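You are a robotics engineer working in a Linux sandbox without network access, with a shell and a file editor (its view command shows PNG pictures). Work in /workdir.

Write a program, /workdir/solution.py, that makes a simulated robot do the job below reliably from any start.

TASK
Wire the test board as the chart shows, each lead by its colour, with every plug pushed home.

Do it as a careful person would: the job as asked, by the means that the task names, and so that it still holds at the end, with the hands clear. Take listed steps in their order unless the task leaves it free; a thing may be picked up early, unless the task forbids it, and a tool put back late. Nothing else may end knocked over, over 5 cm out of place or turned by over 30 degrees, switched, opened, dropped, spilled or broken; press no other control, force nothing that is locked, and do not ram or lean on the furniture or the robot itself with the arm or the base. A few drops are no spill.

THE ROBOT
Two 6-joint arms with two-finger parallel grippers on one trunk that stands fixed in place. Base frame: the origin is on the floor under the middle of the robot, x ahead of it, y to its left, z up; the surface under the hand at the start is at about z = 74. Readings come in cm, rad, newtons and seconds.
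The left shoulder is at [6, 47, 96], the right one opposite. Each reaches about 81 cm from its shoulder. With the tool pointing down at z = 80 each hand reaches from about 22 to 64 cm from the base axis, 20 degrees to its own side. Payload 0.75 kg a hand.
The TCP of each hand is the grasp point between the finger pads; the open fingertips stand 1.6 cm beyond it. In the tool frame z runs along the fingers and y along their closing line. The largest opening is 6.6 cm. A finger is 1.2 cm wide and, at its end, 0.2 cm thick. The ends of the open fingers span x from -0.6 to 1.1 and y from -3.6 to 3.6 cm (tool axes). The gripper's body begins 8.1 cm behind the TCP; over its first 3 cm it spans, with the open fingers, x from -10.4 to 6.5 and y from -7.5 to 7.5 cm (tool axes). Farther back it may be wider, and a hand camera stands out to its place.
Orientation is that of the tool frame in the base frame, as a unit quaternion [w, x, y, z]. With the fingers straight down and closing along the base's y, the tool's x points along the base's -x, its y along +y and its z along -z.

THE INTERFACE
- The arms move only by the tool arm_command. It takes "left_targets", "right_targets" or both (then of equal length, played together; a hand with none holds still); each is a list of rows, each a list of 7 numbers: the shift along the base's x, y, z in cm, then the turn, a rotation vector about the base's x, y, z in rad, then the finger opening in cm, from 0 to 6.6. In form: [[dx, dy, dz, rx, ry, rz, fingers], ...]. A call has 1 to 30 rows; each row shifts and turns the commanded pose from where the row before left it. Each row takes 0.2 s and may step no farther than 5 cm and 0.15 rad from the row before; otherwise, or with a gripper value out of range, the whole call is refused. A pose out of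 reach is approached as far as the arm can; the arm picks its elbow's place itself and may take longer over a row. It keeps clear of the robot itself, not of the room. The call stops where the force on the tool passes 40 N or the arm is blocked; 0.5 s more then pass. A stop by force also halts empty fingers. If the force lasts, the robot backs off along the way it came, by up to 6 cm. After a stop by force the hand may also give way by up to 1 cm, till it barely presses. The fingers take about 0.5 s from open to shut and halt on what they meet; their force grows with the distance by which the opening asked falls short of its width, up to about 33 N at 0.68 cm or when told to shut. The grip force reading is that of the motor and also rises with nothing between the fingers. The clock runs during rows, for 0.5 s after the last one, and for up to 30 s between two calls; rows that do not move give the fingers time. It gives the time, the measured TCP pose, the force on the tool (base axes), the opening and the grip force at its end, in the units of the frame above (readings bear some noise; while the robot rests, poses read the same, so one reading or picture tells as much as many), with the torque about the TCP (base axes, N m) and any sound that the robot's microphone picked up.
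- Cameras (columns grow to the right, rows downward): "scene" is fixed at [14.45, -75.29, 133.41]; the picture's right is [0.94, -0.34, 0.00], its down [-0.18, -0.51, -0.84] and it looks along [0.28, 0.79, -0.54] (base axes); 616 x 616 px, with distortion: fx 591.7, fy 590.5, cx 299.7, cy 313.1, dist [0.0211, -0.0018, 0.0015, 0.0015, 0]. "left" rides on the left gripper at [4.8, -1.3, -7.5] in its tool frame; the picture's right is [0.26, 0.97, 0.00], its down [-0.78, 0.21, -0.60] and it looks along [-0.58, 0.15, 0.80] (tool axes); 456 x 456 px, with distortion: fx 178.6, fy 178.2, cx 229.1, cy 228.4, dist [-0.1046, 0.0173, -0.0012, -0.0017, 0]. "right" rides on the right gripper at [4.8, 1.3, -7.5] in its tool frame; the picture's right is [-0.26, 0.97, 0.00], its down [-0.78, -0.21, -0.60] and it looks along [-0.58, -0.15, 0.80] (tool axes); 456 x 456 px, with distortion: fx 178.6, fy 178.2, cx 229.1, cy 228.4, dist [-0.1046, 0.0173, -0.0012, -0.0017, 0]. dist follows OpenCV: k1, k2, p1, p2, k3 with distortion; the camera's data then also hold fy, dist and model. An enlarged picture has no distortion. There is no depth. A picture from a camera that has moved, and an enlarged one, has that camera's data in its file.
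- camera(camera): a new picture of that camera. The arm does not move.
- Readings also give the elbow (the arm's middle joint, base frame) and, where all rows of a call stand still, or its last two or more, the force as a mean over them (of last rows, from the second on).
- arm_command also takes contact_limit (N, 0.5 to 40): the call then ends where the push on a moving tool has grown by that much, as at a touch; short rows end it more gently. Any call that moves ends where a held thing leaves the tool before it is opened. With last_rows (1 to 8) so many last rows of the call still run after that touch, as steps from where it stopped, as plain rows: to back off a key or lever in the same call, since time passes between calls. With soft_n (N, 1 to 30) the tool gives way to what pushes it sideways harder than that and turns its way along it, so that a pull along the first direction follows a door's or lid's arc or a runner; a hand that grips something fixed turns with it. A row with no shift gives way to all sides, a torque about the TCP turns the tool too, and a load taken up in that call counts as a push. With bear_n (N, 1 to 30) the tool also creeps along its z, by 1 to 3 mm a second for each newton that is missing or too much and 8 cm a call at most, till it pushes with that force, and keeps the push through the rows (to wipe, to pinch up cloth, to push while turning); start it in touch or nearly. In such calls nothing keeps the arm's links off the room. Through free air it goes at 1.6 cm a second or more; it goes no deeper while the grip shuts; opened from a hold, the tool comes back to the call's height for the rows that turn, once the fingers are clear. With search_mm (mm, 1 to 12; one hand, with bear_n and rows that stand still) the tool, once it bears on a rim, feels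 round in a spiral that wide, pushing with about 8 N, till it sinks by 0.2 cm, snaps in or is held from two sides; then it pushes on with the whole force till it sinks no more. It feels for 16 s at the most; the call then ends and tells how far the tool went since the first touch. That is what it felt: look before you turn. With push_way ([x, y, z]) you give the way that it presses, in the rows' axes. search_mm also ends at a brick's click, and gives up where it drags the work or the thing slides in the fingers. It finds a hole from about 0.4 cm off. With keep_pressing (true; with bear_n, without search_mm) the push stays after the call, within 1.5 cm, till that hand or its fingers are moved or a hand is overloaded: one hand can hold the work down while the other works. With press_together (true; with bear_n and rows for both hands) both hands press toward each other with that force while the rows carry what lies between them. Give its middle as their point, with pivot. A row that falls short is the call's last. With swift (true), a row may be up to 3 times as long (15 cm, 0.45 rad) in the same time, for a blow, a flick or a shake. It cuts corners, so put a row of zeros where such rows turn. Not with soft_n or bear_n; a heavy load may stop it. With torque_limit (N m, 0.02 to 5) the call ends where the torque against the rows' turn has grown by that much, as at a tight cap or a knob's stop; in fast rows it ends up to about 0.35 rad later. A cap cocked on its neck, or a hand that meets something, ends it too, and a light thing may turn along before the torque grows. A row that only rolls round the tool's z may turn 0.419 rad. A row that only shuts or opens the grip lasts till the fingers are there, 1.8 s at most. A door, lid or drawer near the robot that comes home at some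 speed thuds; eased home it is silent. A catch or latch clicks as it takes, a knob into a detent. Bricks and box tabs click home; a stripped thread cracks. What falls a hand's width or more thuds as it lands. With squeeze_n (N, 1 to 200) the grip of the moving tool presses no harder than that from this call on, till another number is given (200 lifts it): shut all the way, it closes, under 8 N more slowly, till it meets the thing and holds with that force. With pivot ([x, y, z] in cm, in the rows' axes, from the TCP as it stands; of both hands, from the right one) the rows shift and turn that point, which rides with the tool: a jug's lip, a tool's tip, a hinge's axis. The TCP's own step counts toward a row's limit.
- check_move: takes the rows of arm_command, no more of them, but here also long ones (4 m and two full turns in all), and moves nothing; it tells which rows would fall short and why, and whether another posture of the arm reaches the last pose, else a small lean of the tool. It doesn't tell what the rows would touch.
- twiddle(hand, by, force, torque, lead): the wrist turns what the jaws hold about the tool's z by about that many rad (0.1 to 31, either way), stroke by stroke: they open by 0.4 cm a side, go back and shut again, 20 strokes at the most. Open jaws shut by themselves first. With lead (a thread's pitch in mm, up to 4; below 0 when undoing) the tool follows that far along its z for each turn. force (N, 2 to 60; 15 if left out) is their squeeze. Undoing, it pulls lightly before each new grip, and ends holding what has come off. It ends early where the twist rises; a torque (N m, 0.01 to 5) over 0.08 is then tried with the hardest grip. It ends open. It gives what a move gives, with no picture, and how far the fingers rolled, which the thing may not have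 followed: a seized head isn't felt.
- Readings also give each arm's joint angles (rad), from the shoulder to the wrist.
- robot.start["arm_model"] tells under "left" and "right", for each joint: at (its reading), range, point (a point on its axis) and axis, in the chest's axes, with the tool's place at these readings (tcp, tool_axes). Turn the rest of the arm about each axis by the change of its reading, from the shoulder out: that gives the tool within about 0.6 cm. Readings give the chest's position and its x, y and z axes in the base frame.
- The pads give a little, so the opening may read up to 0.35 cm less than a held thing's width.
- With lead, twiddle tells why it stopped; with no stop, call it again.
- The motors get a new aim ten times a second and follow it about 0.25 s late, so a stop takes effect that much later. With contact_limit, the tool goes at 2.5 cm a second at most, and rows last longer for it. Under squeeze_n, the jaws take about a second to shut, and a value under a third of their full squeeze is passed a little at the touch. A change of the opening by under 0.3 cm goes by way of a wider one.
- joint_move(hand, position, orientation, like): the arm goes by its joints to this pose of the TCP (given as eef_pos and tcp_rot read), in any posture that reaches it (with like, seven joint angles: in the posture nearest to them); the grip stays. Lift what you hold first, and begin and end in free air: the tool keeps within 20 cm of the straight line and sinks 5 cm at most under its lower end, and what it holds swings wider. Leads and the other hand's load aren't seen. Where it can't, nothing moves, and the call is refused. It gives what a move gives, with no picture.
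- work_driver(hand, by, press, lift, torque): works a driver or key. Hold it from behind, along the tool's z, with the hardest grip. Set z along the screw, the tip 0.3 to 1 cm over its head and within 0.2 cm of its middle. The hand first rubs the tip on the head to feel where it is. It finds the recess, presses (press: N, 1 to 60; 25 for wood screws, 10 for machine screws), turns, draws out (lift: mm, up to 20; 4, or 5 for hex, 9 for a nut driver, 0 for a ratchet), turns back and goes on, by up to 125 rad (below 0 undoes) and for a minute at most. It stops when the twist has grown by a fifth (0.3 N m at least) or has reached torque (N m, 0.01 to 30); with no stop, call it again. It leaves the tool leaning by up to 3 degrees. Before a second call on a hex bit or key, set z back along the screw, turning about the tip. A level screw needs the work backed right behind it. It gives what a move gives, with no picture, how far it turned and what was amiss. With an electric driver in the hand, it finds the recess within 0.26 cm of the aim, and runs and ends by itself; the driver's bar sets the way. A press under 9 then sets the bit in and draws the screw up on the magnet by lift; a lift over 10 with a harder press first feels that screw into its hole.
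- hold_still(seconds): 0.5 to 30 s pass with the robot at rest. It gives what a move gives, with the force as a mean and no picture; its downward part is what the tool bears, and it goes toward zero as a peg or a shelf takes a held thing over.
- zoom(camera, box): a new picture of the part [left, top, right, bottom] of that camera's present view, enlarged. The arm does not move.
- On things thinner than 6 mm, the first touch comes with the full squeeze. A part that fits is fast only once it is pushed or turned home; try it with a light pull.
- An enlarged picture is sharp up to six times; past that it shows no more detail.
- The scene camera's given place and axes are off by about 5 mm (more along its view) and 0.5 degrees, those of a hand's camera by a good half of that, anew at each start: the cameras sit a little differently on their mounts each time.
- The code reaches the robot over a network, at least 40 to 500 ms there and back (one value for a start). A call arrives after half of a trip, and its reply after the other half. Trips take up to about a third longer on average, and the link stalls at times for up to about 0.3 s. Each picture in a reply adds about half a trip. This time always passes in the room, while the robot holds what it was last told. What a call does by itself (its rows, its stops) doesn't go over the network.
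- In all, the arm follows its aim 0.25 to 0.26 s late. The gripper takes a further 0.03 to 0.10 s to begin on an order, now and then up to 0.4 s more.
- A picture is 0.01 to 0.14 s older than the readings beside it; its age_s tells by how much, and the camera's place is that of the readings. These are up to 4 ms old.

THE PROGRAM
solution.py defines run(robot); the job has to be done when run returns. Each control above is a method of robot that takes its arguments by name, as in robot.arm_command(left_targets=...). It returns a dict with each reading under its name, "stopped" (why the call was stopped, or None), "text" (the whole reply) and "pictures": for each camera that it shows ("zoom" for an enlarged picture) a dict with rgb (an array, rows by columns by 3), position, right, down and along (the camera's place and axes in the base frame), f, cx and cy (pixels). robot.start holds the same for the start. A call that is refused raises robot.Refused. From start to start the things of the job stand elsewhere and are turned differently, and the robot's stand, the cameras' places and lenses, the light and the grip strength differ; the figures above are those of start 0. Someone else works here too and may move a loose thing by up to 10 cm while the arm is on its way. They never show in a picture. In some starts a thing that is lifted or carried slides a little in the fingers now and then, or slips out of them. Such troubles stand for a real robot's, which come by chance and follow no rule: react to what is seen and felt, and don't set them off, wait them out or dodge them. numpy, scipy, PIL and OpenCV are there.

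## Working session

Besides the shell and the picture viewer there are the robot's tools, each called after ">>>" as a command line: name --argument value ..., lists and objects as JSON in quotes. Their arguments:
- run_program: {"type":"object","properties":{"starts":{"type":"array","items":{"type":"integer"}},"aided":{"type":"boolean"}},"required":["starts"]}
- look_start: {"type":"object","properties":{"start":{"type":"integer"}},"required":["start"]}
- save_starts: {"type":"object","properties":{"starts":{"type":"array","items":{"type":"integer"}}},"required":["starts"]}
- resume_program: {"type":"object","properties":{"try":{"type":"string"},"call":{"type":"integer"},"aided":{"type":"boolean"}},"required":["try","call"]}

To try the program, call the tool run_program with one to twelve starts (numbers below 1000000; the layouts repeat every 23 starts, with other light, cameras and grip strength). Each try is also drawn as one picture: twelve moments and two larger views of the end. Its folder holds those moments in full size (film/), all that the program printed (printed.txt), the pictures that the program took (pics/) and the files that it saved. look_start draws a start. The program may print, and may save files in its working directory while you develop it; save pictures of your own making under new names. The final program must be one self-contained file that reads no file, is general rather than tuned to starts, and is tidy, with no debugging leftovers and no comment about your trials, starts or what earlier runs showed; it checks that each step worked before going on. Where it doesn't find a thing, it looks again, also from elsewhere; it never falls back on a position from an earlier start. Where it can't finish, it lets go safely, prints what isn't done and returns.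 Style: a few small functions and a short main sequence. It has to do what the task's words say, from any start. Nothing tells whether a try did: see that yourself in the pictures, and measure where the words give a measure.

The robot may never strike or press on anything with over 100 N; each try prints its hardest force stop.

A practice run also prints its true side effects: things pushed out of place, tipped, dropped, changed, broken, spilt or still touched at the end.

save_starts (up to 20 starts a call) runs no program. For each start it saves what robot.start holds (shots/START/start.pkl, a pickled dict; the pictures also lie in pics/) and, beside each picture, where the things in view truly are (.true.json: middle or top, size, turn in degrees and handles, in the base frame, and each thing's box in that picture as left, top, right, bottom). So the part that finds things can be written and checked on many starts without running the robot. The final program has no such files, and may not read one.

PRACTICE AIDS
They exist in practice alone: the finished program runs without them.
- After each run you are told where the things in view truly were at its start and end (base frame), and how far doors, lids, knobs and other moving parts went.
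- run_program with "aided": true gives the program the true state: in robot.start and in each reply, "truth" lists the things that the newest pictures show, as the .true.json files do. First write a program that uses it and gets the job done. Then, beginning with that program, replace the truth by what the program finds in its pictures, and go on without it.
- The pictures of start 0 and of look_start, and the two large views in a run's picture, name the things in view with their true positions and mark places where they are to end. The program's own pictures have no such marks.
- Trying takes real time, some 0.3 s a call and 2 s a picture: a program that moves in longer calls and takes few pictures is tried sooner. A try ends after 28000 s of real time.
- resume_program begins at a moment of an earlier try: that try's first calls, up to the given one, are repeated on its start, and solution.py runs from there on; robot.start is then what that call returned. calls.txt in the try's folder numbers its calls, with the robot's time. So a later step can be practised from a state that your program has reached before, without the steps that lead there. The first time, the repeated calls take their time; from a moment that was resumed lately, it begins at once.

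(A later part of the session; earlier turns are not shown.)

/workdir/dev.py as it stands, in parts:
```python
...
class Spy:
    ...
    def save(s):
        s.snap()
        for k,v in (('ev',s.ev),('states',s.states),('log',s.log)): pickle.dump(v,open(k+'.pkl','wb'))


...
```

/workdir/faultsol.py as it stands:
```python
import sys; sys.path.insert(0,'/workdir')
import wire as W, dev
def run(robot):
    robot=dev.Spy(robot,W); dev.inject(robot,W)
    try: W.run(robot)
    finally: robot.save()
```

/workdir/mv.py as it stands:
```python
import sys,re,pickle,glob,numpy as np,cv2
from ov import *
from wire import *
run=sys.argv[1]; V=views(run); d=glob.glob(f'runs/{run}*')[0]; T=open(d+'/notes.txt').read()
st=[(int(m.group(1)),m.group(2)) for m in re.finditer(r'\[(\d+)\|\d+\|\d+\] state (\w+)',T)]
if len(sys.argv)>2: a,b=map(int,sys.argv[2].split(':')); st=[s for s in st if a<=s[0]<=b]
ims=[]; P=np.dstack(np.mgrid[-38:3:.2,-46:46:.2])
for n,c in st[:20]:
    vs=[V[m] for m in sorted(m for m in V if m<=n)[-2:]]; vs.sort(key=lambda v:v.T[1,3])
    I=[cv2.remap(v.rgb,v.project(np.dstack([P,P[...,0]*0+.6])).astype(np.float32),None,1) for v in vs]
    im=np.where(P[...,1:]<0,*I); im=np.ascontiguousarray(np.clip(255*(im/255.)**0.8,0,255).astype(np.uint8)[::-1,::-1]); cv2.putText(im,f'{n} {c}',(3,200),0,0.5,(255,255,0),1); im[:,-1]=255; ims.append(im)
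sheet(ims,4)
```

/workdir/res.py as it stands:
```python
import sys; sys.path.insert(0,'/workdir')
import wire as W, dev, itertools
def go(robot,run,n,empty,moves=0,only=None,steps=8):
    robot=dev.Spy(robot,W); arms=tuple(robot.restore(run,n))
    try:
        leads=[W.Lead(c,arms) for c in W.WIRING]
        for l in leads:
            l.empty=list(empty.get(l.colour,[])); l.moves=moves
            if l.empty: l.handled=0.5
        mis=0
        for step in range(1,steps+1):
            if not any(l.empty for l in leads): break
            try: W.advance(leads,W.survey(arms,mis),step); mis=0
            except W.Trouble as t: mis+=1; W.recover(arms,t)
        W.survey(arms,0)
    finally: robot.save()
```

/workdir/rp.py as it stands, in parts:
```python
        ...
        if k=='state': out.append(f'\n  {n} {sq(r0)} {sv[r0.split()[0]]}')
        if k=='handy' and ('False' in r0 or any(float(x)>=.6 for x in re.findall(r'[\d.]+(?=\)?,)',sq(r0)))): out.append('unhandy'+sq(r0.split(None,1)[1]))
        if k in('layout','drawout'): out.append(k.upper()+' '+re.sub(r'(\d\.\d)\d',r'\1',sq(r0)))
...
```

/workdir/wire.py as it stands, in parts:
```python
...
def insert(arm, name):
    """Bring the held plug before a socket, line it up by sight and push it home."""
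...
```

>>> resume_program --try "025_start18" --call 318 --aided true

```text
start 18: the program ran to its end; ended at 726 s after 75 calls; force stops 0; side effects: none; picture: runs/026_start18/film.png
truly, at the start (base frame, cm): green lead middle [34.4, -6.5, 74.4]; green plug middle [47.6, -4.9, 74.7], turned -100.0 degrees; green plug middle [45.7, -13.3, 74.7], turned -104.0 degrees; purple lead middle [35.2, 22.6, 74.3]; purple plug middle [45.7, 30.5, 74.7], turned -72.0 degrees; purple plug middle [48.4, 22.3, 74.7], turned -72.0 degrees; white lead middle [29.1, -32.3, 74.3]; white plug middle [40.4, -25.4, 74.7], turned -78.0 degrees; white plug middle [42.2, -33.8, 74.7], turned -78.0 degrees; orange lead middle [31.1, 1.7, 74.4]; orange plug middle [42.6, 8.4, 74.7], turned -78.0 degrees; orange plug middle [44.0, 0.0, 74.8], turned -77.0 degrees
truly, at the end (base frame, cm): green lead middle [33.4, 7.9, 74.5]; green plug middle [47.4, 3.2, 74.7], turned 88.0 degrees; green plug middle [44.1, 13.9, 74.7], turned 90.0 degrees; purple lead middle [35.2, 22.6, 74.3]; purple plug middle [45.7, 30.5, 74.7], turned -72.0 degrees; purple plug middle [48.4, 22.3, 74.7], turned -72.0 degrees; white lead middle [30.0, -35.7, 74.3]; white plug middle [31.5, -28.6, 74.8], turned -93.0 degrees; white plug middle [46.1, -29.5, 74.7], turned -61.0 degrees; orange lead middle [39.8, -15.6, 76.4]; orange plug middle [51.9, -10.5, 78.5], turned -91.0 degrees; orange plug middle [51.9, -21.5, 78.5], turned -90.0 degrees
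no loose orange plug is in sight
no loose orange plug is in sight
```

```bash
cd /workdir && python rp.py 026; python mv.py 026; cat > solution.py <<'EOF'
import sys; sys.path.insert(0,'/workdir')
import res
def run(robot): res.go(robot,'025_start18',557,{'white':['LAMP','3']},moves=1,steps=6)
EOF
```

```text
026_start18 calls 387 t 717 wall 166 
  323 orange 0 False [] [] TROUBLE@323 no loose orange plug is in sight 
  328 orange 0 False [] [] TROUBLE@328 no loose orange plug is in sight 
  333 orange 0 False [] [] DRAWOUT right orange [-15. -9. -0.1] 0 -5 t9 e1 p0.3 
  355 orange 0 False [] [[-11,-4,15,1.73]] 4 L.88 L.93 g1.36 h.8/29 r0 h.7/29 h.64/29 h.66/29 OK(0.94 10.1)
```

>>> resume_program --try "025_start18" --call 557 --aided true

```text
start 18: the program ran to its end; ended at 1205 s after 79 calls; force stops 0; side effects: none; picture: runs/027_start18/film.png
truly, at the start (base frame, cm): green lead middle [34.4, -6.5, 74.4]; green plug middle [47.6, -4.9, 74.7], turned -100.0 degrees; green plug middle [45.7, -13.3, 74.7], turned -104.0 degrees; purple lead middle [35.2, 22.6, 74.3]; purple plug middle [45.7, 30.5, 74.7], turned -72.0 degrees; purple plug middle [48.4, 22.3, 74.7], turned -72.0 degrees; white lead middle [29.1, -32.3, 74.3]; white plug middle [40.4, -25.4, 74.7], turned -78.0 degrees; white plug middle [42.2, -33.8, 74.7], turned -78.0 degrees; orange lead middle [31.1, 1.7, 74.4]; orange plug middle [42.6, 8.4, 74.7], turned -78.0 degrees; orange plug middle [44.0, 0.0, 74.8], turned -77.0 degrees
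truly, at the end (base frame, cm): green lead middle [39.7, 10.2, 76.7]; green plug middle [51.8, 4.5, 78.5], turned 89.0 degrees; green plug middle [51.9, 15.5, 78.5], turned 90.0 degrees; purple lead middle [41.2, 13.4, 77.3]; purple plug middle [51.8, 27.0, 78.5], turned -90.0 degrees; purple plug middle [51.8, -0.3, 78.5], turned -94.0 degrees; white lead middle [41.6, -19.3, 77.0]; white plug middle [51.8, -33.0, 78.5], turned 90.0 degrees; white plug middle [51.8, -5.5, 78.5], turned 90.0 degrees; orange lead middle [39.1, -16.3, 75.2]; orange plug middle [50.6, -8.9, 74.7], turned -80.0 degrees; orange plug middle [51.9, -21.5, 78.5], turned -90.0 degrees
```

```bash
cd /workdir && python rp.py 027; cp pics/m.png pics/a.png; python mv.py 027; python -c "
from PIL import Image
a,b=Image.open('pics/a.png'),Image.open('pics/m.png'); M=Image.new('RGB',(a.width,a.height+b.height)); M.paste(a,(0,0)); M.paste(b,(0,a.height)); M.save('pics/m.png')"
```

```text
027_start18 calls 630 t 1196 wall 190 
  562 white 1 False [] [[-13,-29,40,1.58],[-8,-28,-25,1.54]] unhandy[((0.0),True,False),((0.0),True,True)] unhandy[((0.0),True,False),((0.0),True,True)] w8.7 3 L.96 L.95 g1.35 h.67/29 r0 h.53/29 h.53/28 h.61/28 OK(0.76 6.6) 
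  598 white 0 False [] [[-13,-27,-35,1.66]] LAMP L.85 L.91 g1.35 h.7/30 r-10 h.72/29 h.72/30 h.65/29 OK(0.87 8.0)
```

View /workdir/pics/m.png

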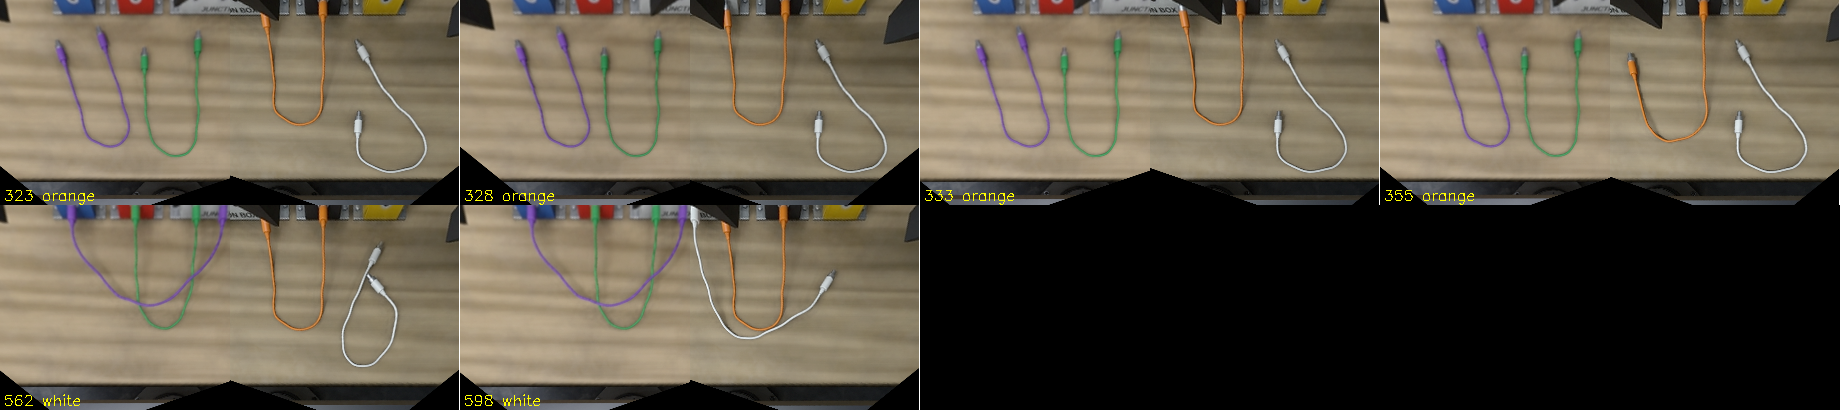

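```bash
cd /workdir && sed -i 's/dev.inject(robot,W)/dev.inject(robot,W,plugs=4,cables=2,p=0.03,q=0.035)/' faultsol.py && cp faultsol.py solution.py && sed -i "s/        if k=='handy' and/        if k=='handy' and not out[-1].startswith('unhandy') and/" rp.py
```

```text
(no output)
```

>>> run_program --starts '[23,24,27,29,34,37,39,40,41,43,44,45]' --aided true

```text
start 23: the program ran to its end; ended at 995 s after 493 calls; force stops 0; side effects: none; picture: runs/028_start23/film.png
truly, at the start (base frame, cm): green lead middle [31.2, -15.7, 74.3]; green plug middle [42.9, -9.6, 74.7], turned -82.0 degrees; green plug middle [44.2, -18.2, 74.7], turned -82.0 degrees; purple lead middle [34.6, 27.3, 74.3]; purple plug middle [47.6, 24.7, 74.7], turned -120.0 degrees; purple plug middle [43.2, 17.2, 74.7], turned -120.0 degrees; white lead middle [28.6, -29.4, 74.3]; white plug middle [41.6, -26.7, 74.7], turned -97.0 degrees; white plug middle [40.5, -35.2, 74.7], turned -97.0 degrees; orange lead middle [27.2, -3.4, 74.3]; orange plug middle [38.0, 4.1, 74.7], turned -74.0 degrees; orange plug middle [40.4, -4.1, 74.7], turned -74.0 degrees; wiring chart middle [73.0, -11.4, 90.3], turned -91.0 degrees
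truly, at the end (base frame, cm): green lead middle [39.7, 9.8, 76.2]; green plug middle [51.9, 15.5, 78.5], turned -90.0 degrees; green plug middle [51.9, 4.5, 78.5], turned -91.0 degrees; purple lead middle [41.4, 13.3, 77.0]; purple plug middle [51.9, 27.0, 78.5], turned -90.0 degrees; purple plug middle [51.9, -0.4, 78.5], turned -93.0 degrees; white lead middle [41.3, -19.3, 77.0]; white plug middle [51.9, -5.6, 78.5], turned -87.0 degrees; white plug middle [51.8, -33.0, 78.5], turned -90.0 degrees; orange lead middle [39.8, -15.5, 76.5]; orange plug middle [51.9, -21.5, 78.5], turned 90.0 degrees; orange plug middle [51.8, -10.5, 78.5], turned 90.0 degrees
the plug slipped out of the fingers
All plugs are home.

start 24: the program ran to its end; ended at 1253 s after 632 calls; force stops 0; side effects: none; picture: runs/028_start24/film.png
truly, at the start (base frame, cm): green lead middle [33.6, -11.5, 74.4]; green plug middle [46.4, -12.3, 74.7], turned -106.0 degrees; green plug middle [45.1, -16.2, 74.7], turned -98.0 degrees; purple lead middle [26.4, 21.9, 74.3]; purple plug middle [39.1, 25.5, 74.7], turned -93.0 degrees; purple plug middle [38.6, 16.9, 74.7], turned -93.0 degrees; white lead middle [36.6, -27.1, 74.3]; white plug middle [49.7, -27.9, 74.7], turned -113.0 degrees; white plug middle [46.4, -35.9, 74.7], turned -113.0 degrees; orange lead middle [28.4, -3.7, 74.4]; orange plug middle [39.6, 4.5, 74.7], turned -69.0 degrees; orange plug middle [40.3, -2.6, 74.7], turned -62.0 degrees
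truly, at the end (base frame, cm): green lead middle [39.7, 10.2, 76.3]; green plug middle [51.9, 15.5, 78.5], turned -90.0 degrees; green plug middle [51.9, 4.6, 78.5], turned -92.0 degrees; purple lead middle [41.4, 13.3, 76.8]; purple plug middle [51.8, 27.0, 78.4], turned -90.0 degrees; purple plug middle [51.8, -0.3, 78.5], turned -94.0 degrees; white lead middle [41.4, -19.2, 76.9]; white plug middle [51.8, -5.5, 78.5], turned -90.0 degrees; white plug middle [51.9, -33.0, 78.5], turned -91.0 degrees; orange lead middle [39.7, -16.1, 76.2]; orange plug middle [51.9, -10.5, 78.5], turned -90.0 degrees; orange plug middle [51.9, -21.5, 78.5], turned -90.0 degrees
the plug slipped out of the fingers
the cable slipped out of the fingers
the plug slipped out of the fingers
the plug slipped out of the fingers
All plugs are home.

start 27: the program ran to its end; ended at 975 s after 580 calls; force stops 0; side effects: none; picture: runs/028_start27/film.png
truly, at the start (base frame, cm): green lead middle [35.0, 3.9, 74.4]; green plug middle [48.8, 5.3, 74.7], turned -104.0 degrees; green plug middle [45.4, -3.4, 74.7], turned -100.0 degrees; purple lead middle [32.1, 25.6, 74.3]; purple plug middle [45.1, 23.5, 74.7], turned -118.0 degrees; purple plug middle [41.0, 15.9, 74.7], turned -118.0 degrees; white lead middle [31.8, -26.3, 74.3]; white plug middle [43.5, -20.2, 74.7], turned -81.0 degrees; white plug middle [44.8, -28.7, 74.7], turned -81.0 degrees; orange lead middle [29.5, 5.3, 74.3]; orange plug middle [42.1, 9.6, 74.7], turned -91.0 degrees; orange plug middle [41.7, 2.2, 74.7], turned -84.0 degrees
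truly, at the end (base frame, cm): green lead middle [39.7, 10.2, 76.2]; green plug middle [51.9, 15.5, 78.5], turned -90.0 degrees; green plug middle [51.9, 4.5, 78.5], turned -90.0 degrees; purple lead middle [41.4, 13.5, 76.9]; purple plug middle [51.9, 27.0, 78.5], turned -90.0 degrees; purple plug middle [51.8, -0.3, 78.5], turned -94.0 degrees; white lead middle [42.0, -19.8, 76.9]; white plug middle [51.8, -5.5, 78.5], turned -90.0 degrees; white plug middle [51.8, -33.0, 78.5], turned -89.0 degrees; orange lead middle [39.7, -15.8, 76.6]; orange plug middle [51.9, -21.5, 78.5], turned 90.0 degrees; orange plug middle [51.8, -10.5, 78.5], turned 91.0 degrees
the cable slipped out of the fingers
the plug slipped out of the fingers
the fingers did not close on the white plug alone
All plugs are home.

start 29: the program ran to its end; ended at 1687 s after 787 calls; force stops 1, the hardest at 40 N; side effects: none; picture: runs/028_start29/film.png
truly, at the start (base frame, cm): green lead middle [31.7, -8.4, 74.3]; green plug middle [44.3, -4.3, 74.7], turned -91.0 degrees; green plug middle [44.1, -12.9, 74.7], turned -91.0 degrees; purple lead middle [34.3, 30.1, 74.3]; purple plug middle [47.5, 29.6, 74.7], turned -111.0 degrees; purple plug middle [44.4, 21.6, 74.7], turned -111.0 degrees; white lead middle [27.2, -22.4, 74.3]; white plug middle [40.4, -22.0, 74.7], turned -107.0 degrees; white plug middle [37.9, -30.2, 74.7], turned -107.0 degrees; orange lead middle [36.4, 9.3, 74.3]; orange plug middle [48.7, 14.2, 74.7], turned -87.0 degrees; orange plug middle [49.1, 5.7, 74.7], turned -87.0 degrees; wiring chart middle [73.5, -6.3, 90.3], turned -97.0 degrees
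truly, at the end (base frame, cm): green lead middle [39.7, 10.0, 76.2]; green plug middle [51.9, 15.5, 78.5], turned -90.0 degrees; green plug middle [51.9, 4.6, 78.5], turned -92.0 degrees; purple lead middle [41.3, 13.5, 76.9]; purple plug middle [51.9, 27.0, 78.5], turned -91.0 degrees; purple plug middle [51.8, -0.3, 78.5], turned -94.0 degrees; white lead middle [42.6, -20.7, 76.7]; white plug middle [51.9, -5.6, 78.5], turned -89.0 degrees; white plug middle [51.8, -32.9, 78.5], turned -92.0 degrees; orange lead middle [39.8, -17.2, 76.4]; orange plug middle [51.8, -10.5, 78.6], turned -90.0 degrees; orange plug middle [51.9, -21.5, 78.5], turned -90.0 degrees
the cable slipped out of the fingers
the plug slipped out of the fingers
the plug slipped out of the fingers
the white plug has moved
the fingers did not close on the white plug alone
the fingers did not close on the white plug alone
no loose orange plug is in sight
no loose orange plug is in sight
the right arm stopped: stopped in row 5 (right hand): the force on the tool passed its limit at 40 N (the readings are from after the stop); the commanded pose is now the measured one
All plugs are home.

start 34: the program ran to its end; ended at 1276 s after 737 calls; force stops 1, the hardest at 40 N; side effects: none; picture: runs/028_start34/film.png
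truly, at the start (base frame, cm): green lead middle [28.0, -13.9, 74.3]; green plug middle [36.6, -3.9, 74.7], turned -59.0 degrees; green plug middle [41.0, -11.3, 74.7], turned -59.0 degrees; purple lead middle [29.0, 16.9, 74.3]; purple plug middle [42.0, 14.9, 74.7], turned -118.0 degrees; purple plug middle [38.0, 7.3, 74.7], turned -118.0 degrees; white lead middle [27.9, -36.0, 74.3]; white plug middle [36.8, -26.2, 74.7], turned -61.0 degrees; white plug middle [40.9, -33.8, 74.7], turned -61.0 degrees; orange lead middle [34.8, 3.9, 74.3]; orange plug middle [47.9, 5.3, 74.7], turned -104.0 degrees; orange plug middle [45.9, -3.1, 74.7], turned -104.0 degrees
truly, at the end (base frame, cm): green lead middle [39.7, 10.4, 76.6]; green plug middle [51.9, 4.5, 78.5], turned 89.0 degrees; green plug middle [51.9, 15.5, 78.5], turned 90.0 degrees; purple lead middle [41.3, 13.5, 77.3]; purple plug middle [51.8, 27.0, 78.6], turned -91.0 degrees; purple plug middle [51.8, -0.3, 78.5], turned -94.0 degrees; white lead middle [41.5, -19.3, 77.0]; white plug middle [51.9, -5.5, 78.5], turned -89.0 degrees; white plug middle [51.9, -33.0, 78.6], turned -90.0 degrees; orange lead middle [39.8, -16.4, 76.2]; orange plug middle [51.9, -10.5, 78.5], turned -90.0 degrees; orange plug middle [51.8, -21.5, 78.5], turned -90.0 degrees
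the right arm stopped: stopped in row 5 (right hand): the force on the tool passed its limit at 40 N (the readings are from after the stop); the commanded pose is now the measured one
the plug slipped out of the fingers
no loose purple plug is in sight
no loose purple plug is in sight
the cable behind the purple plug is not in sight
no loose purple plug is in sight
no loose purple plug is in sight
the cable behind the purple plug is not in sight
no loose purple plug is in sight
no loose purple plug is in sight
the cable behind the purple plug is not in sight
no loose purple plug is in sight
no loose purple plug is in sight
the cable behind the purple plug is not in sight
no loose purple plug is in sight
no loose purple plug is in sight
the cable behind the purple plug is not in sight
no loose purple plug is in sight
no loose purple plug is in sight
the cable behind the purple plug is not in sight
no loose purple plug is in sight
no loose purple plug is in sight
the cable behind the purple plug is not in sight
no loose purple plug is in sight
no loose purple plug is in sight
the cable behind the purple plug is not in sight
Not plugged in: EYE

start 37: the program ran to its end; ended at 1101 s after 613 calls; force stops 0; side effects: none; picture: runs/028_start37/film.png
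truly, at the start (base frame, cm): green lead middle [29.0, -1.4, 74.4]; green plug middle [40.5, 5.1, 74.7], turned -80.0 degrees; green plug middle [42.0, -3.4, 74.7], turned -80.0 degrees; purple lead middle [33.7, 32.2, 74.3]; purple plug middle [46.8, 30.8, 74.7], turned -115.0 degrees; purple plug middle [43.2, 23.0, 74.7], turned -115.0 degrees; white lead middle [35.8, -16.5, 74.3]; white plug middle [49.0, -16.9, 74.7], turned -111.0 degrees; white plug middle [46.0, -24.9, 74.7], turned -111.0 degrees; orange lead middle [36.0, 4.8, 74.3]; orange plug middle [47.1, 12.0, 74.7], turned -76.0 degrees; orange plug middle [49.2, 3.6, 74.7], turned -76.0 degrees
truly, at the end (base frame, cm): green lead middle [39.7, 9.6, 76.2]; green plug middle [51.9, 15.5, 78.5], turned -90.0 degrees; green plug middle [51.9, 4.5, 78.5], turned -90.0 degrees; purple lead middle [41.4, 13.4, 76.9]; purple plug middle [51.9, 27.0, 78.5], turned -90.0 degrees; purple plug middle [51.9, -0.4, 78.5], turned -93.0 degrees; white lead middle [41.5, -19.3, 76.8]; white plug middle [51.9, -5.5, 78.5], turned -89.0 degrees; white plug middle [51.9, -33.0, 78.4], turned -90.0 degrees; orange lead middle [39.7, -16.1, 76.3]; orange plug middle [51.9, -10.5, 78.5], turned -90.0 degrees; orange plug middle [51.9, -21.5, 78.5], turned -89.0 degrees
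the plug slipped out of the fingers
the plug slipped out of the fingers
the plug slipped out of the fingers
All plugs are home.

start 39: the program ran to its end; ended at 1715 s after 1028 calls; force stops 0; side effects: none; picture: runs/028_start39/film.png
truly, at the start (base frame, cm): green lead middle [33.5, -11.3, 74.4]; green plug middle [45.5, -5.1, 74.7], turned -80.0 degrees; green plug middle [46.0, -12.7, 74.7], turned -75.0 degrees; purple lead middle [27.8, 10.9, 74.5]; purple plug middle [35.7, 21.4, 74.7], turned -55.0 degrees; purple plug middle [40.5, 14.4, 74.8], turned -57.0 degrees; white lead middle [33.3, -18.4, 74.4]; white plug middle [46.7, -18.1, 74.7], turned -104.0 degrees; white plug middle [43.7, -26.0, 74.7], turned -110.0 degrees; orange lead middle [35.4, 14.1, 74.3]; orange plug middle [48.6, 14.4, 74.7], turned -108.0 degrees; orange plug middle [46.0, 6.2, 74.7], turned -108.0 degrees; wiring chart middle [74.1, -6.3, 90.3], turned -91.0 degrees
truly, at the end (base frame, cm): green lead middle [39.8, 10.9, 76.3]; green plug middle [51.9, 4.6, 78.6], turned -93.0 degrees; purple lead middle [41.3, 13.5, 76.9]; purple plug middle [51.9, 27.0, 78.5], turned -90.0 degrees; purple plug middle [51.8, -0.3, 78.5], turned -94.0 degrees; white lead middle [33.6, -27.3, 74.3]; white plug middle [47.4, -31.6, 74.7], turned -123.0 degrees; white plug middle [40.0, -37.5, 74.7], turned -119.0 degrees; orange lead middle [39.7, -16.1, 76.6]; orange plug middle [51.9, -10.5, 78.5], turned -90.0 degrees; orange plug middle [51.9, -21.5, 78.6], turned -90.0 degrees
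the white lead has moved
the plug slipped out of the fingers
the plug slipped out of the fingers
no loose orange plug is in sight
the cable slipped out of the fingers
the white plug has moved
the white plug has moved
the white plug has moved
the white plug has moved
the white plug has moved
the white plug has moved
the white plug has moved
the white plug has moved
the white plug has moved
the white plug has moved
the white plug has moved
the white plug has moved
the white plug has moved
the white plug has moved
the white plug has moved
the white plug has moved
the white plug has moved
the white plug has moved
the white plug has moved
the white plug has moved
the white plug has moved
the white plug has moved
the white plug has moved
the white plug has moved
the white plug has moved
the white plug has moved
the white plug has moved
the white plug has moved
the white plug has moved
the white plug has moved
the white plug has moved
the white plug has moved
the white plug has moved
the white plug has moved
Not plugged in: LAMP, 3

start 40: the program ran to its end; ended at 1431 s after 775 calls; force stops 0; side effects: none; picture: runs/028_start40/film.png
truly, at the start (base frame, cm): green lead middle [36.5, -9.8, 74.3]; green plug middle [48.9, -5.2, 74.7], turned -89.0 degrees; green plug middle [49.0, -13.8, 74.7], turned -89.0 degrees; purple lead middle [34.0, 16.6, 74.5]; purple plug middle [37.6, 28.4, 74.7], turned -46.0 degrees; purple plug middle [48.5, 21.4, 74.7], turned -62.0 degrees; white lead middle [32.7, -37.5, 74.3]; white plug middle [41.3, -27.5, 74.7], turned -60.0 degrees; white plug middle [45.6, -35.0, 74.7], turned -60.0 degrees; orange lead middle [34.8, 14.6, 74.4]; orange plug middle [48.2, 11.6, 74.7], turned -116.0 degrees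; orange plug middle [42.9, 4.9, 74.7], turned -121.0 degrees
truly, at the end (base frame, cm): green lead middle [39.8, 10.0, 76.5]; green plug middle [51.9, 15.5, 78.5], turned -91.0 degrees; green plug middle [51.9, 4.5, 78.5], turned -91.0 degrees; purple lead middle [41.5, 13.2, 76.8]; purple plug middle [51.9, 26.9, 78.5], turned -89.0 degrees; purple plug middle [51.8, -0.4, 78.5], turned -92.0 degrees; white lead middle [41.6, -19.4, 76.3]; white plug middle [51.9, -5.6, 78.5], turned -88.0 degrees; white plug middle [51.9, -33.0, 78.5], turned -90.0 degrees; orange lead middle [41.5, -14.3, 76.6]; orange plug middle [51.9, -10.5, 78.6], turned 88.0 degrees; orange plug middle [51.9, -21.5, 78.6], turned 90.0 degrees
the fingers did not close on the orange cable alone
the cable slipped out of the fingers
the plug slipped out of the fingers
the plug slipped out of the fingers
the cable slipped out of the fingers
no loose green plug is in sight
no loose green plug is in sight
the left arm stopped: stopped in row 5 (left hand): the held thing left the tool; the commanded pose is now the measured one
no loose green plug is in sight
no loose green plug is in sight
All plugs are home.

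start 41: the program ran to its end; ended at 1115 s after 563 calls; force stops 0; side effects: none; picture: runs/028_start41/film.png
truly, at the start (base frame, cm): green lead middle [34.4, -6.5, 74.4]; green plug middle [47.6, -4.9, 74.7], turned -100.0 degrees; green plug middle [45.7, -13.3, 74.7], turned -104.0 degrees; purple lead middle [35.2, 22.6, 74.3]; purple plug middle [45.7, 30.5, 74.7], turned -72.0 degrees; purple plug middle [48.4, 22.3, 74.7], turned -72.0 degrees; white lead middle [29.1, -32.3, 74.3]; white plug middle [40.4, -25.4, 74.7], turned -77.0 degrees; white plug middle [42.2, -33.8, 74.7], turned -78.0 degrees; orange lead middle [31.1, 1.7, 74.4]; orange plug middle [42.6, 8.4, 74.7], turned -78.0 degrees; orange plug middle [44.0, 0.1, 74.8], turned -77.0 degrees; wiring chart middle [74.2, 5.5, 90.3], turned -97.0 degrees
truly, at the end (base frame, cm): green lead middle [40.2, 8.0, 76.0]; green plug middle [51.9, 15.5, 78.5], turned -90.0 degrees; green plug middle [51.9, 4.5, 78.5], turned -90.0 degrees; purple lead middle [45.5, 11.6, 78.0]; purple plug middle [51.9, 27.0, 78.5], turned -89.0 degrees; purple plug middle [51.8, -0.3, 78.6], turned -94.0 degrees; white lead middle [41.4, -19.3, 76.9]; white plug middle [51.9, -5.6, 78.5], turned -88.0 degrees; white plug middle [51.9, -33.0, 78.5], turned -91.0 degrees; orange lead middle [39.7, -15.8, 76.2]; orange plug middle [51.9, -10.5, 78.5], turned -90.0 degrees; orange plug middle [51.9, -21.5, 78.5], turned -89.0 degrees
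the green lead has moved
the plug slipped out of the fingers
the plug slipped out of the fingers
All plugs are home.

start 43: the program ran to its end; ended at 1091 s after 592 calls; force stops 0; side effects: none; picture: runs/028_start43/film.png
truly, at the start (base frame, cm): green lead middle [33.2, -6.9, 74.3]; green plug middle [46.4, -7.6, 74.7], turned -112.0 degrees; green plug middle [43.1, -15.5, 74.7], turned -112.0 degrees; purple lead middle [31.2, 14.2, 74.4]; purple plug middle [42.3, 21.8, 74.7], turned -73.0 degrees; purple plug middle [43.7, 14.9, 74.7], turned -67.0 degrees; white lead middle [30.5, -19.9, 74.3]; white plug middle [43.4, -22.6, 74.7], turned -121.0 degrees; white plug middle [39.0, -30.0, 74.7], turned -121.0 degrees; orange lead middle [33.4, 4.9, 74.5]; orange plug middle [45.6, 9.0, 74.7], turned -93.0 degrees; orange plug middle [46.2, 0.5, 74.7], turned -88.0 degrees
truly, at the end (base frame, cm): green lead middle [39.7, 10.3, 76.2]; green plug middle [51.9, 4.5, 78.5], turned -90.0 degrees; purple lead middle [41.4, 13.4, 76.9]; purple plug middle [51.9, 27.0, 78.5], turned -90.0 degrees; purple plug middle [51.8, -0.4, 78.5], turned -94.0 degrees; white lead middle [41.7, -19.3, 76.2]; white plug middle [51.9, -5.5, 78.5], turned -90.0 degrees; white plug middle [51.9, -33.0, 78.5], turned -90.0 degrees; orange lead middle [42.6, -10.4, 77.9]; orange plug middle [51.5, -21.4, 78.5], turned 87.0 degrees; orange plug middle [51.8, -10.5, 78.4], turned 91.0 degrees
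the cable slipped out of the fingers
the plug slipped out of the fingers
no loose white plug is in sight
no loose white plug is in sight
All plugs are home.

start 44: the program ran to its end; ended at 1494 s after 687 calls; force stops 0; side effects: none; picture: runs/028_start44/film.png
truly, at the start (base frame, cm): green lead middle [34.0, -7.5, 74.3]; green plug middle [46.8, -10.9, 74.7], turned -124.0 degrees; green plug middle [42.0, -18.0, 74.7], turned -124.0 degrees; purple lead middle [35.5, 13.6, 74.4]; purple plug middle [48.8, 13.5, 74.7], turned -105.0 degrees; purple plug middle [45.9, 5.4, 74.7], turned -112.0 degrees; white lead middle [29.9, -27.2, 74.3]; white plug middle [42.3, -22.7, 74.7], turned -89.0 degrees; white plug middle [42.5, -31.3, 74.7], turned -89.0 degrees; orange lead middle [32.6, 4.1, 74.3]; orange plug middle [44.6, 10.1, 74.7], turned -85.0 degrees; orange plug middle [45.4, 0.5, 74.7], turned -87.0 degrees; wiring chart middle [71.3, -6.7, 90.3], turned -93.0 degrees
truly, at the end (base frame, cm): green lead middle [39.7, 10.0, 76.2]; green plug middle [51.8, 15.6, 78.5], turned -92.0 degrees; green plug middle [51.8, 4.6, 78.5], turned -93.0 degrees; purple lead middle [41.4, 13.6, 76.8]; purple plug middle [51.9, 27.0, 78.5], turned -91.0 degrees; purple plug middle [51.8, -0.3, 78.5], turned -95.0 degrees; white lead middle [41.6, -19.3, 76.2]; white plug middle [51.9, -5.5, 78.4], turned -89.0 degrees; white plug middle [51.9, -33.0, 78.5], turned -90.0 degrees; orange lead middle [55.2, -11.3, 80.2]; orange plug middle [44.6, -14.2, 75.3], turned -38.0 degrees; orange plug middle [48.6, -22.2, 74.7], turned -45.0 degrees
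the cable slipped out of the fingers
the orange lead lies out of reach
the orange lead lies out of reach
the orange lead lies out of reach
the orange lead lies out of reach
the orange lead lies out of reach
the orange lead lies out of reach
the orange lead lies out of reach
the orange lead lies out of reach
the orange lead lies out of reach
the orange lead lies out of reach
the orange lead lies out of reach
the plug slipped out of the fingers
the plug slipped out of the fingers
the plug slipped out of the fingers
the plug slipped out of the fingers
the orange lead lies out of reach
the orange lead lies out of reach
the orange lead lies out of reach
the orange lead lies out of reach
the orange lead lies out of reach
the orange lead lies out of reach
the orange lead lies out of reach
the orange lead lies out of reach
the orange lead lies out of reach
the orange lead lies out of reach
the orange lead lies out of reach
the orange lead lies out of reach
the orange lead lies out of reach
the orange lead lies out of reach
the orange lead lies out of reach
the orange lead lies out of reach
the orange lead lies out of reach
the orange lead lies out of reach
the orange lead lies out of reach
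the orange lead lies out of reach
the orange lead lies out of reach
the orange lead lies out of reach
the orange lead lies out of reach
the orange lead lies out of reach
Not plugged in: VALVE, 4

start 45: the program ran to its end; ended at 1650 s after 868 calls; force stops 0; side effects: none; picture: runs/028_start45/film.png
truly, at the start (base frame, cm): green lead middle [35.1, -11.1, 74.3]; green plug middle [48.3, -10.3, 74.7], turned -106.0 degrees; green plug middle [46.0, -18.6, 74.7], turned -106.0 degrees; purple lead middle [29.1, 25.8, 74.3]; purple plug middle [41.7, 29.8, 74.7], turned -91.0 degrees; purple plug middle [41.5, 21.2, 74.7], turned -91.0 degrees; white lead middle [26.2, -32.6, 74.3]; white plug middle [35.2, -22.9, 74.7], turned -62.0 degrees; white plug middle [39.3, -30.4, 74.7], turned -62.0 degrees; orange lead middle [33.6, 9.5, 74.3]; orange plug middle [46.5, 6.7, 74.7], turned -121.0 degrees; orange plug middle [42.0, -0.6, 74.7], turned -121.0 degrees
truly, at the end (base frame, cm): green lead middle [39.8, 9.9, 76.1]; green plug middle [51.9, 15.5, 78.6], turned -90.0 degrees; green plug middle [51.9, 4.5, 78.5], turned -90.0 degrees; purple lead middle [45.1, 11.7, 78.0]; purple plug middle [51.2, -0.2, 78.2], turned 84.0 degrees; purple plug middle [51.9, 26.9, 78.5], turned 93.0 degrees; white lead middle [41.7, -19.1, 76.5]; white plug middle [51.9, -33.0, 78.4], turned 90.0 degrees; white plug middle [51.9, -5.5, 78.4], turned 89.0 degrees; orange lead middle [53.6, -8.1, 81.0]; orange plug middle [51.9, -16.5, 74.7], turned -104.0 degrees; orange plug middle [51.9, -19.4, 75.9], turned -84.0 degrees
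ge lead is not in sight
the orange lead is not in sight
the orange lead is not in sight
the orange lead is not in sight
the orange lead is not in sight
the orange lead is not in sight
the orange lead is not in sight
the orange lead is not in sight
the cable slipped out of the fingers
the plug slipped out of the fingers
no loose purple plug is in sight
the cable behind the purple plug is not in sight
no loose purple plug is in sight
no loose purple plug is in sight
the cable behind the purple plug is not in sight
no loose purple plug is in sight
no loose purple plug is in sight
the cable behind the purple plug is not in sight
no loose purple plug is in sight
no loose purple plug is in sight
the cable behind the purple plug is not in sight
the plug slipped out of the fingers
the orange lead is not in sight
the orange lead is not in sight
the orange lead is not in sight
the orange lead is not in sight
the orange lead is not in sight
the orange lead is not in sight
the orange lead is not in sight
the orange lead is not in sight
the orange lead is not in sight
the orange lead is not in sight
the orange lead is not in sight
the orange lead is not in sight
no loose purple plug is in sight
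no loose purple plug is in sight
the cable behind the purple plug is not in sight
no loose purple plug is in sight
no loose purple plug is in sight
the cable behind the purple plug is not in sight
no loose purple plug is in sight
no loose purple plug is in sight
the cable behind the purple plug is not in sight
no loose purple plug is in sight
no loose purple plug is in sight
the cable behind the purple plug is not in sight
the orange lead is not in sight
the orange lead is not in sight
the orange lead is not in sight
the orange lead is not in sight
the orange lead is not in sight
the orange lead is not in sight
the orange lead is not in sight
the orange lead is not in sight
the orange lead is not in sight
the orange lead is not in sight
the orange lead is not in sight
the orange lead is not in sight
no loose purple plug is in sight
no loose purple plug is in sight
the cable behind the purple plug is not in sight
no loose purple plug is in sight
no loose purple plug is in sight
the cable behind the purple plug is not in sight
no loose purple plug is in sight
no loose purple plug is in sight
the cable behind the purple plug is not in sight
no loose purple plug is in sight
no loose purple plug is in sight
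the cable behind the purple plug is not in sight
Not plugged in: VALVE, 4, 2
```

```bash
cd /workdir; cp solution_v4.py solution.py; for s in 44 45; do python rp.py 028_start$s | head -7 | cut -c1-330; done; python rp.py 028_start34 | grep -v "no loose\|not in sight" | cut -c1-300; python rp.py 028_start39 | cut -c1-260 | sed -n '1,22p'
```

```text
028_start44 calls 685 t 1488 wall 2355 
  39 purple 0 True [] [[-8,8,-20,1.73],[-5,16,-15,1.54]] LAYOUT left purple [-26. 19.7 1.0] 0 0 29.0 19.0 t10 e6 p0.31 
  60 orange 0 True [] [[-9,3,5,1.68],[-10,13,5,1.61]] unhandy[((0.0),True,True),((0.0),True,False)] LAYOUT right orange [-28.3 4.2 -0.7] 0 0 -9.0 -17.0 t6 e6 p0.3 DROP@73 cable [-5.7 -8.7 27.9] TROUBLE@75 the cable slipped out of the fingers 
  84 green 0 True [] [[-12,-14,-35,1.71]] unhandy[((0.0),True,False)] LAYOUT left green [-26. 1.2 0.6] 0 0 11.0 9.0 t6 e5 p0.28 
  106 orange 0 False [] [[-3,-18,-140,1.67],[-7,-8,-140,1.39]] unhandy[((0.0),True,False),((0.0),True,False)] TROUBLE@106 the orange lead lies out of reach 
  111 orange 0 False [] [[-3,-18,-140,1.63],[-7,-8,-140,1.4]] unhandy[((0.0),True,False),((0.0),True,False)] TROUBLE@111 the orange lead lies out of reach 
  116 orange 0 False [] [[-3,-18,-140,1.7],[-7,-8,-135,1.35]] unhandy[((0.0),True,False),((0.0),True,False)] TROUBLE@116 the orange lead lies out of reach 
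028_start45 calls 866 t 1645 wall 2640 
  39 orange 0 True [] [[-11,2,-30,1.7],[-7,10,-30,1.67]] unhandy[((0.0),True,True),((0.0),True,False)] LAYOUT right orange [-27.6 14.8 -1.5] 16 0 -15.0 -15.0 t6 e6 p0.35 
  61 green 0 True ['orange'] [[-5,-7,-15,1.73],[-8,-15,-15,1.73]] unhandy[((0.0),True,False),((1.5),False,False)] c c c c c c c c c c c LAYOUT right orange [-28. -14.2 1.0] 0 0 -15.0 -15.0 t8 e7 p0.28 
  94 green 0 True ['orange'] [[-6,-7,-15,1.73],[-7,-17,-20,1.7]] unhandy[((0.0),True,False),((0.0),True,False)] LAYOUT left green [-25.7 -5. 0.7] 0 7 11.0 11.0 t7 e8 p0.36 
  118 orange 2 True [] [[-17,-1,25,1.73],[-19,-27,-50,1.71]] LAYOUT right orange [-31.8 -17.6 -0.3] 16 0 -11.0 -11.0 t18 e6 p0.35 
  140 orange 3 True [] [[-16,-18,15,1.71],[-10,-21,-60,1.61]] unhandy[((0.6875),False,True),((0.0),True,True)] LAYOUT right orange [-27.7 -8.5 0.9] 0 0 -11.0 -11.0 t9 e6 p0.32 DROP@153 cable [-5.7 -10.9 29.6] TROUBLE@155 the cable slipped out of the fingers 
  164 orange 3 True [] [] TROUBLE@164 the orange lead is not in sight 
028_start34 calls 735 t 1271 wall 1971 
  39 purple 0 True [] [[-16,10,-30,1.72],[-12,18,-25,1.72]] unhandy[((0.0),True,True),((0.8125),False,True)] LAYOUT left purple [-30.6 25.1 0.5] 16 0 29.0 19.0 t7 e2 p0.28 
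  61 orange 0 True [] [[-7,8,-20,1.67],[-8,0,-15,1.66]] unhandy[((0.0),True,True),((0.0),True,False)] LAYOUT right orange [-27. 7.7 -1.4] 0 0 -15.0 -9.0 t9 e4 p0.31 
  82 green 0 True ['orange'] [[-17,-1,30,1.74],[-13,-8,30,1.35]] unhandy[((0.0),True,True),((1.6875),False,False)] c LAYOUT right green [-31.2 -16.6 -0.3] 16 0 -5.0 8.0 t10 e9 TROUBLE@94 the right arm stopped: stopped in row 5 (right hand): the force on the tool passed its limit at 
  102 green 0 True ['orange'] [[-17,-1,30,1.73],[-13,-8,30,1.37]] unhandy[((0.0),True,True),((1.5625),False,False)] c LAYOUT right green [-28.6 -17.1 0. ] 0 0 -5.0 8.0 t11 e6 p0.32 
  125 purple 1 True [] [[-6,27,40,1.66]] LAYOUT left purple [-27.1 19.1 -1.1] 0 0 29.0 19.0 t9 e6 p0.3 
  147 green 1 True [] [[-9,-6,-30,1.74],[-10,13,15,1.69]] c c c c LAYOUT left green [-27.6 1.3 -0.7] 0 0 9.0 9.0 t5 e5 p0.32 
  175 orange 1 False [] [[-13,-10,35,1.62],[-11,-12,0,1.62]] unhandy[((1.1875),False,True),((0.3125),True,True)] w3.6 4 L.79 L.72 g1.3 h.8/30 r0 h.76/30 h.73/30 h.74/29 OK(0.83 7.9) 
  212 orange 0 False [] [[-8,-11,15,1.69]] VALVE L.91 L.91 g1.34 h.82/30 r0 h.79/29 h.79/30 h.82/29 OK(0.93 9.4) 
  251 green 2 False [] [[-10,2,-5,1.71],[-7,7,-20,1.69]] w7.9 GUARD L.92 L.89 g1.33 h.76/29 r0 h.74/28 h.75/28 h.66/28 o.47 OK(1.08 10.6) 
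  287 green 0 False [] [[-10,2,-35,1.73]] 1 L.86 L.83 g1.35 h.73/29 r0 h.7/29 h.66/29 h.72/28 OK(0.96 11.9) 
  325 purple 2 False ['green'] [[-12,22,-25,1.68],[-7,24,30,1.68]] w6.7 c c c c c c c c c c c c LAYOUT left purple [-27.6 17.7 -0.9] 0 0 29.0 19.0 t6 e5 p0.35 
  360 purple 3 False [] [[-11,28,10,1.73],[-6,25,30,1.71]] w7.2 EYE L.96 L.95 g1.33 h.75/29 r10 h.71/28 h.76/29 h.72/29 DROP@390 plug [-1.8 30. 4.9] OK(1.54 6.5) 
  402 purple 0 False [] [[-5,25,20,1.72]] 2 L.93 L.95 g1.35 h.79/29 r-10 h.62/29 h.55/29 h.58/29 OK(0.82 12.9) 
  438 white 0 False [] [[-17,-23,25,1.58],[-13,-31,25,1.57]] unhandy[((0.0),True,False),((0.0),True,True)] w8.3 3 L.89 L.83 g1.36 h.69/23 r0 h.65/22 h.7/22 h.8/22 OK(0.93 8.2) 
  474 white 0 False [] [[-12,-29,-55,1.72]] LAMP L.96 L.98 g1.35 h.83/29 DROP@487 plug [-13.8 -26.4 6.1] TROUBLE@488 the plug slipped out of the fingers 
  496 white 0 False [] [[-13,-26,-60,1.73]] LAMP L.97 L.95 g1.33 h.84/30 r-10 h.78/29 h.7/30 h.72/29 OK(0.92 20.6) 
  S.64/-0.09 S.72/-0.07 S.85/-0.11 S.78/-0.1 S.76/-1.41 S.64/-1.56 S.69/0.11 S.82/-0.15 S.72/0. 
  S.67/-0.08 S.72/-0.11 S.83/-0.09 S.83/-0.05 S.76/-1.44 S.66/-1.59 S.7/0.12 S.82/-0.14 S.71/-0. 
  S.67/-0.06 S.71/-0.07 S.82/-0.1 S.85/-0.05 S.79/-1.46 S.68/-1.59 S.69/0.08 S.84/-0.19 S.74/0.01
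028_start39 calls 1026 t 1710 wall 2554 
  39 purple 0 True [] [[-18,24,35,1.76],[-13,17,35,1.74]] c LAYOUT left purple [-30.7 7.8 -0.2] -8 0 33.0 23.0 t8 e5 p0.31 
  62 white 0 True ['green'] [[-10,-22,-20,1.71],[-7,-14,-15,1.67]] c c c LAYOUT right white [-27.2 -11.2 0.6] 0 0 -29.0 -21.0 TROUBLE@68 the white lead has moved 
  76 white 0 True ['green'] [[-10,-22,-20,1.7],[-7,-15,-15,1.7]] c c c c c c c c c c c c c c c c c c c LAYOUT right white [-28.1 -15.1 -1.1] 8 0 -29.0 -21.0 t8 e1 p0.26 
  117 orange 0 True [] [[-8,8,5,1.69],[-7,17,10,1.58]] unhandy[((0.0),True,True),((0.0),True,False)] LAYOUT right orange [-27.7 9.8 -1.0] 0 0 -11.0 -11.0 t6 e4 p0.27 
  139 green 0 True ['orange'] [[-13,-15,-10,1.75],[-9,-3,5,1.74]] unhandy[((0.0),True,False),((0.0),True,False)] c c c c c LAYOUT right orange [-27.5 -7.3 0.9] 0 0 -11.0 -11.0 t6 e2 p0.26 
  166 green 0 True [] [[-13,-15,-10,1.75],[-9,-3,5,1.74]] unhandy[((0.0),True,True),((0.625),False,False)] c c c c c c c LAYOUT right orange [-26.6 -14.7 -0.5] 0 0 -11.0 -11.0 t6 e5 p0.26 
  195 green 0 True ['orange'] [[-9,-3,5,1.74],[-13,-16,-15,1.73]] unhandy[((0.0),True,False),((1.0),False,False)] LAYOUT left green [-29.3 -4. 0.5] 0 0 11.0 11.0 t6 e4 p0.27 
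  219 orange 3 False [] [[-10,-13,-20,1.71],[-7,-11,-30,1.66]] w5.8 VALVE L.91 L.83 g1.33 h.78/29 DROP@231 plug [-13.8 -12.7 5.8] TROUBLE@232 the plug slipped out of the fingers 
  240 orange 3 False [] [[-12,-14,-25,1.68],[-7,-11,-30,1.65]] w6.8 VALVE L.86 L.84 g1.33 h.7/29 r0 h.64/28 h.67/29 h.66/29 DROP@269 plug [-2. -18.5 4.6] MISS@274(1.63 11.9) h.85/20 h.82/20 h.74/20 OK(0.95 12.2) 
  301 orange 0 False [] [[-6,-10,0,1.67]] 4 L.9 L.95 g1.32 h.75/29 r0 h.61/29 h.57/29 h.66/28 DROP@326 plug [-2.4 -7.4 4.6] DROP@330 plug [-1.7 -7.5 4.7] TROUBLE@331 the plug slipped out of the fingers 
  339 orange 0 False [] [] TROUBLE@339 no loose orange plug is in sight 
  344 orange 0 False [] [] DRAWOUT right orange [-15. -8.5 0. ] 0 -4 t4 e0 p0.25 DROP@355 cable [-15.4 -8.5 18.1] TROUBLE@358 the cable slipped out of the fingers 
  367 orange 0 False [] [[-8,-8,20,1.67]] 4 L.83 L.81 g1.4 h.77/28 r0 h.68/29 h.68/28 h.72/28 OK(0.9 8.0) 
  405 green 1 False [] [[-8,17,35,1.71],[-11,18,5,1.65]] w5.8 GUARD L.93 L.87 g1.36 h.79/30 r0 h.8/29 h.77/30 h.79/30 OK(0.88 10.6) 
  443 green 0 False [] [[-6,16,30,1.53]] unhandy[((0.125),False,True)] DRAWOUT left green [-12.7 13.5 0.3] 0 9 t6 e5 p0.29 
  468 green 0 False [] [[-10,8,0,1.71]] 1 L.95 L.95 g1.43 h.89/30 r0 h.79/30 h.76/30 h.8/29 OK(0.86 14.9) 
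  506 purple 1 False ['white'] [[-8,32,10,1.73],[-8,24,15,1.72]] w9.1 LAYOUT left purple [-28. 26. 1.4] 0 0 29.0 19.0 t6 e6 p0.27 
  528 purple 2 False [] [[-11,30,15,1.74],[-6,26,30,1.73]] w8.3 EYE L.96 L.95 g1.33 h.82/29 r0 h.69/29 h.7/29 h.68/30 OK(0.85 8.4) 
  567 purple 0 False [] [[-5,26,20,1.73]] 2 L.95 L.97 g1.31 h.86/29 r-17 h.6/29 h.57/29 h.65/29 OK(0.69 7.9) 
  604 white 1 False [] [[-13,-34,-30,1.74],[-7,-28,-35,1.52]] w9.0 LAMP TROUBLE@606 the white plug has moved 
  614 white 1 False [] [[-14,-34,-30,1.66],[-6,-28,-35,1.5]] w9.1 LAMP TROUBLE@617 the white plug has moved 
```

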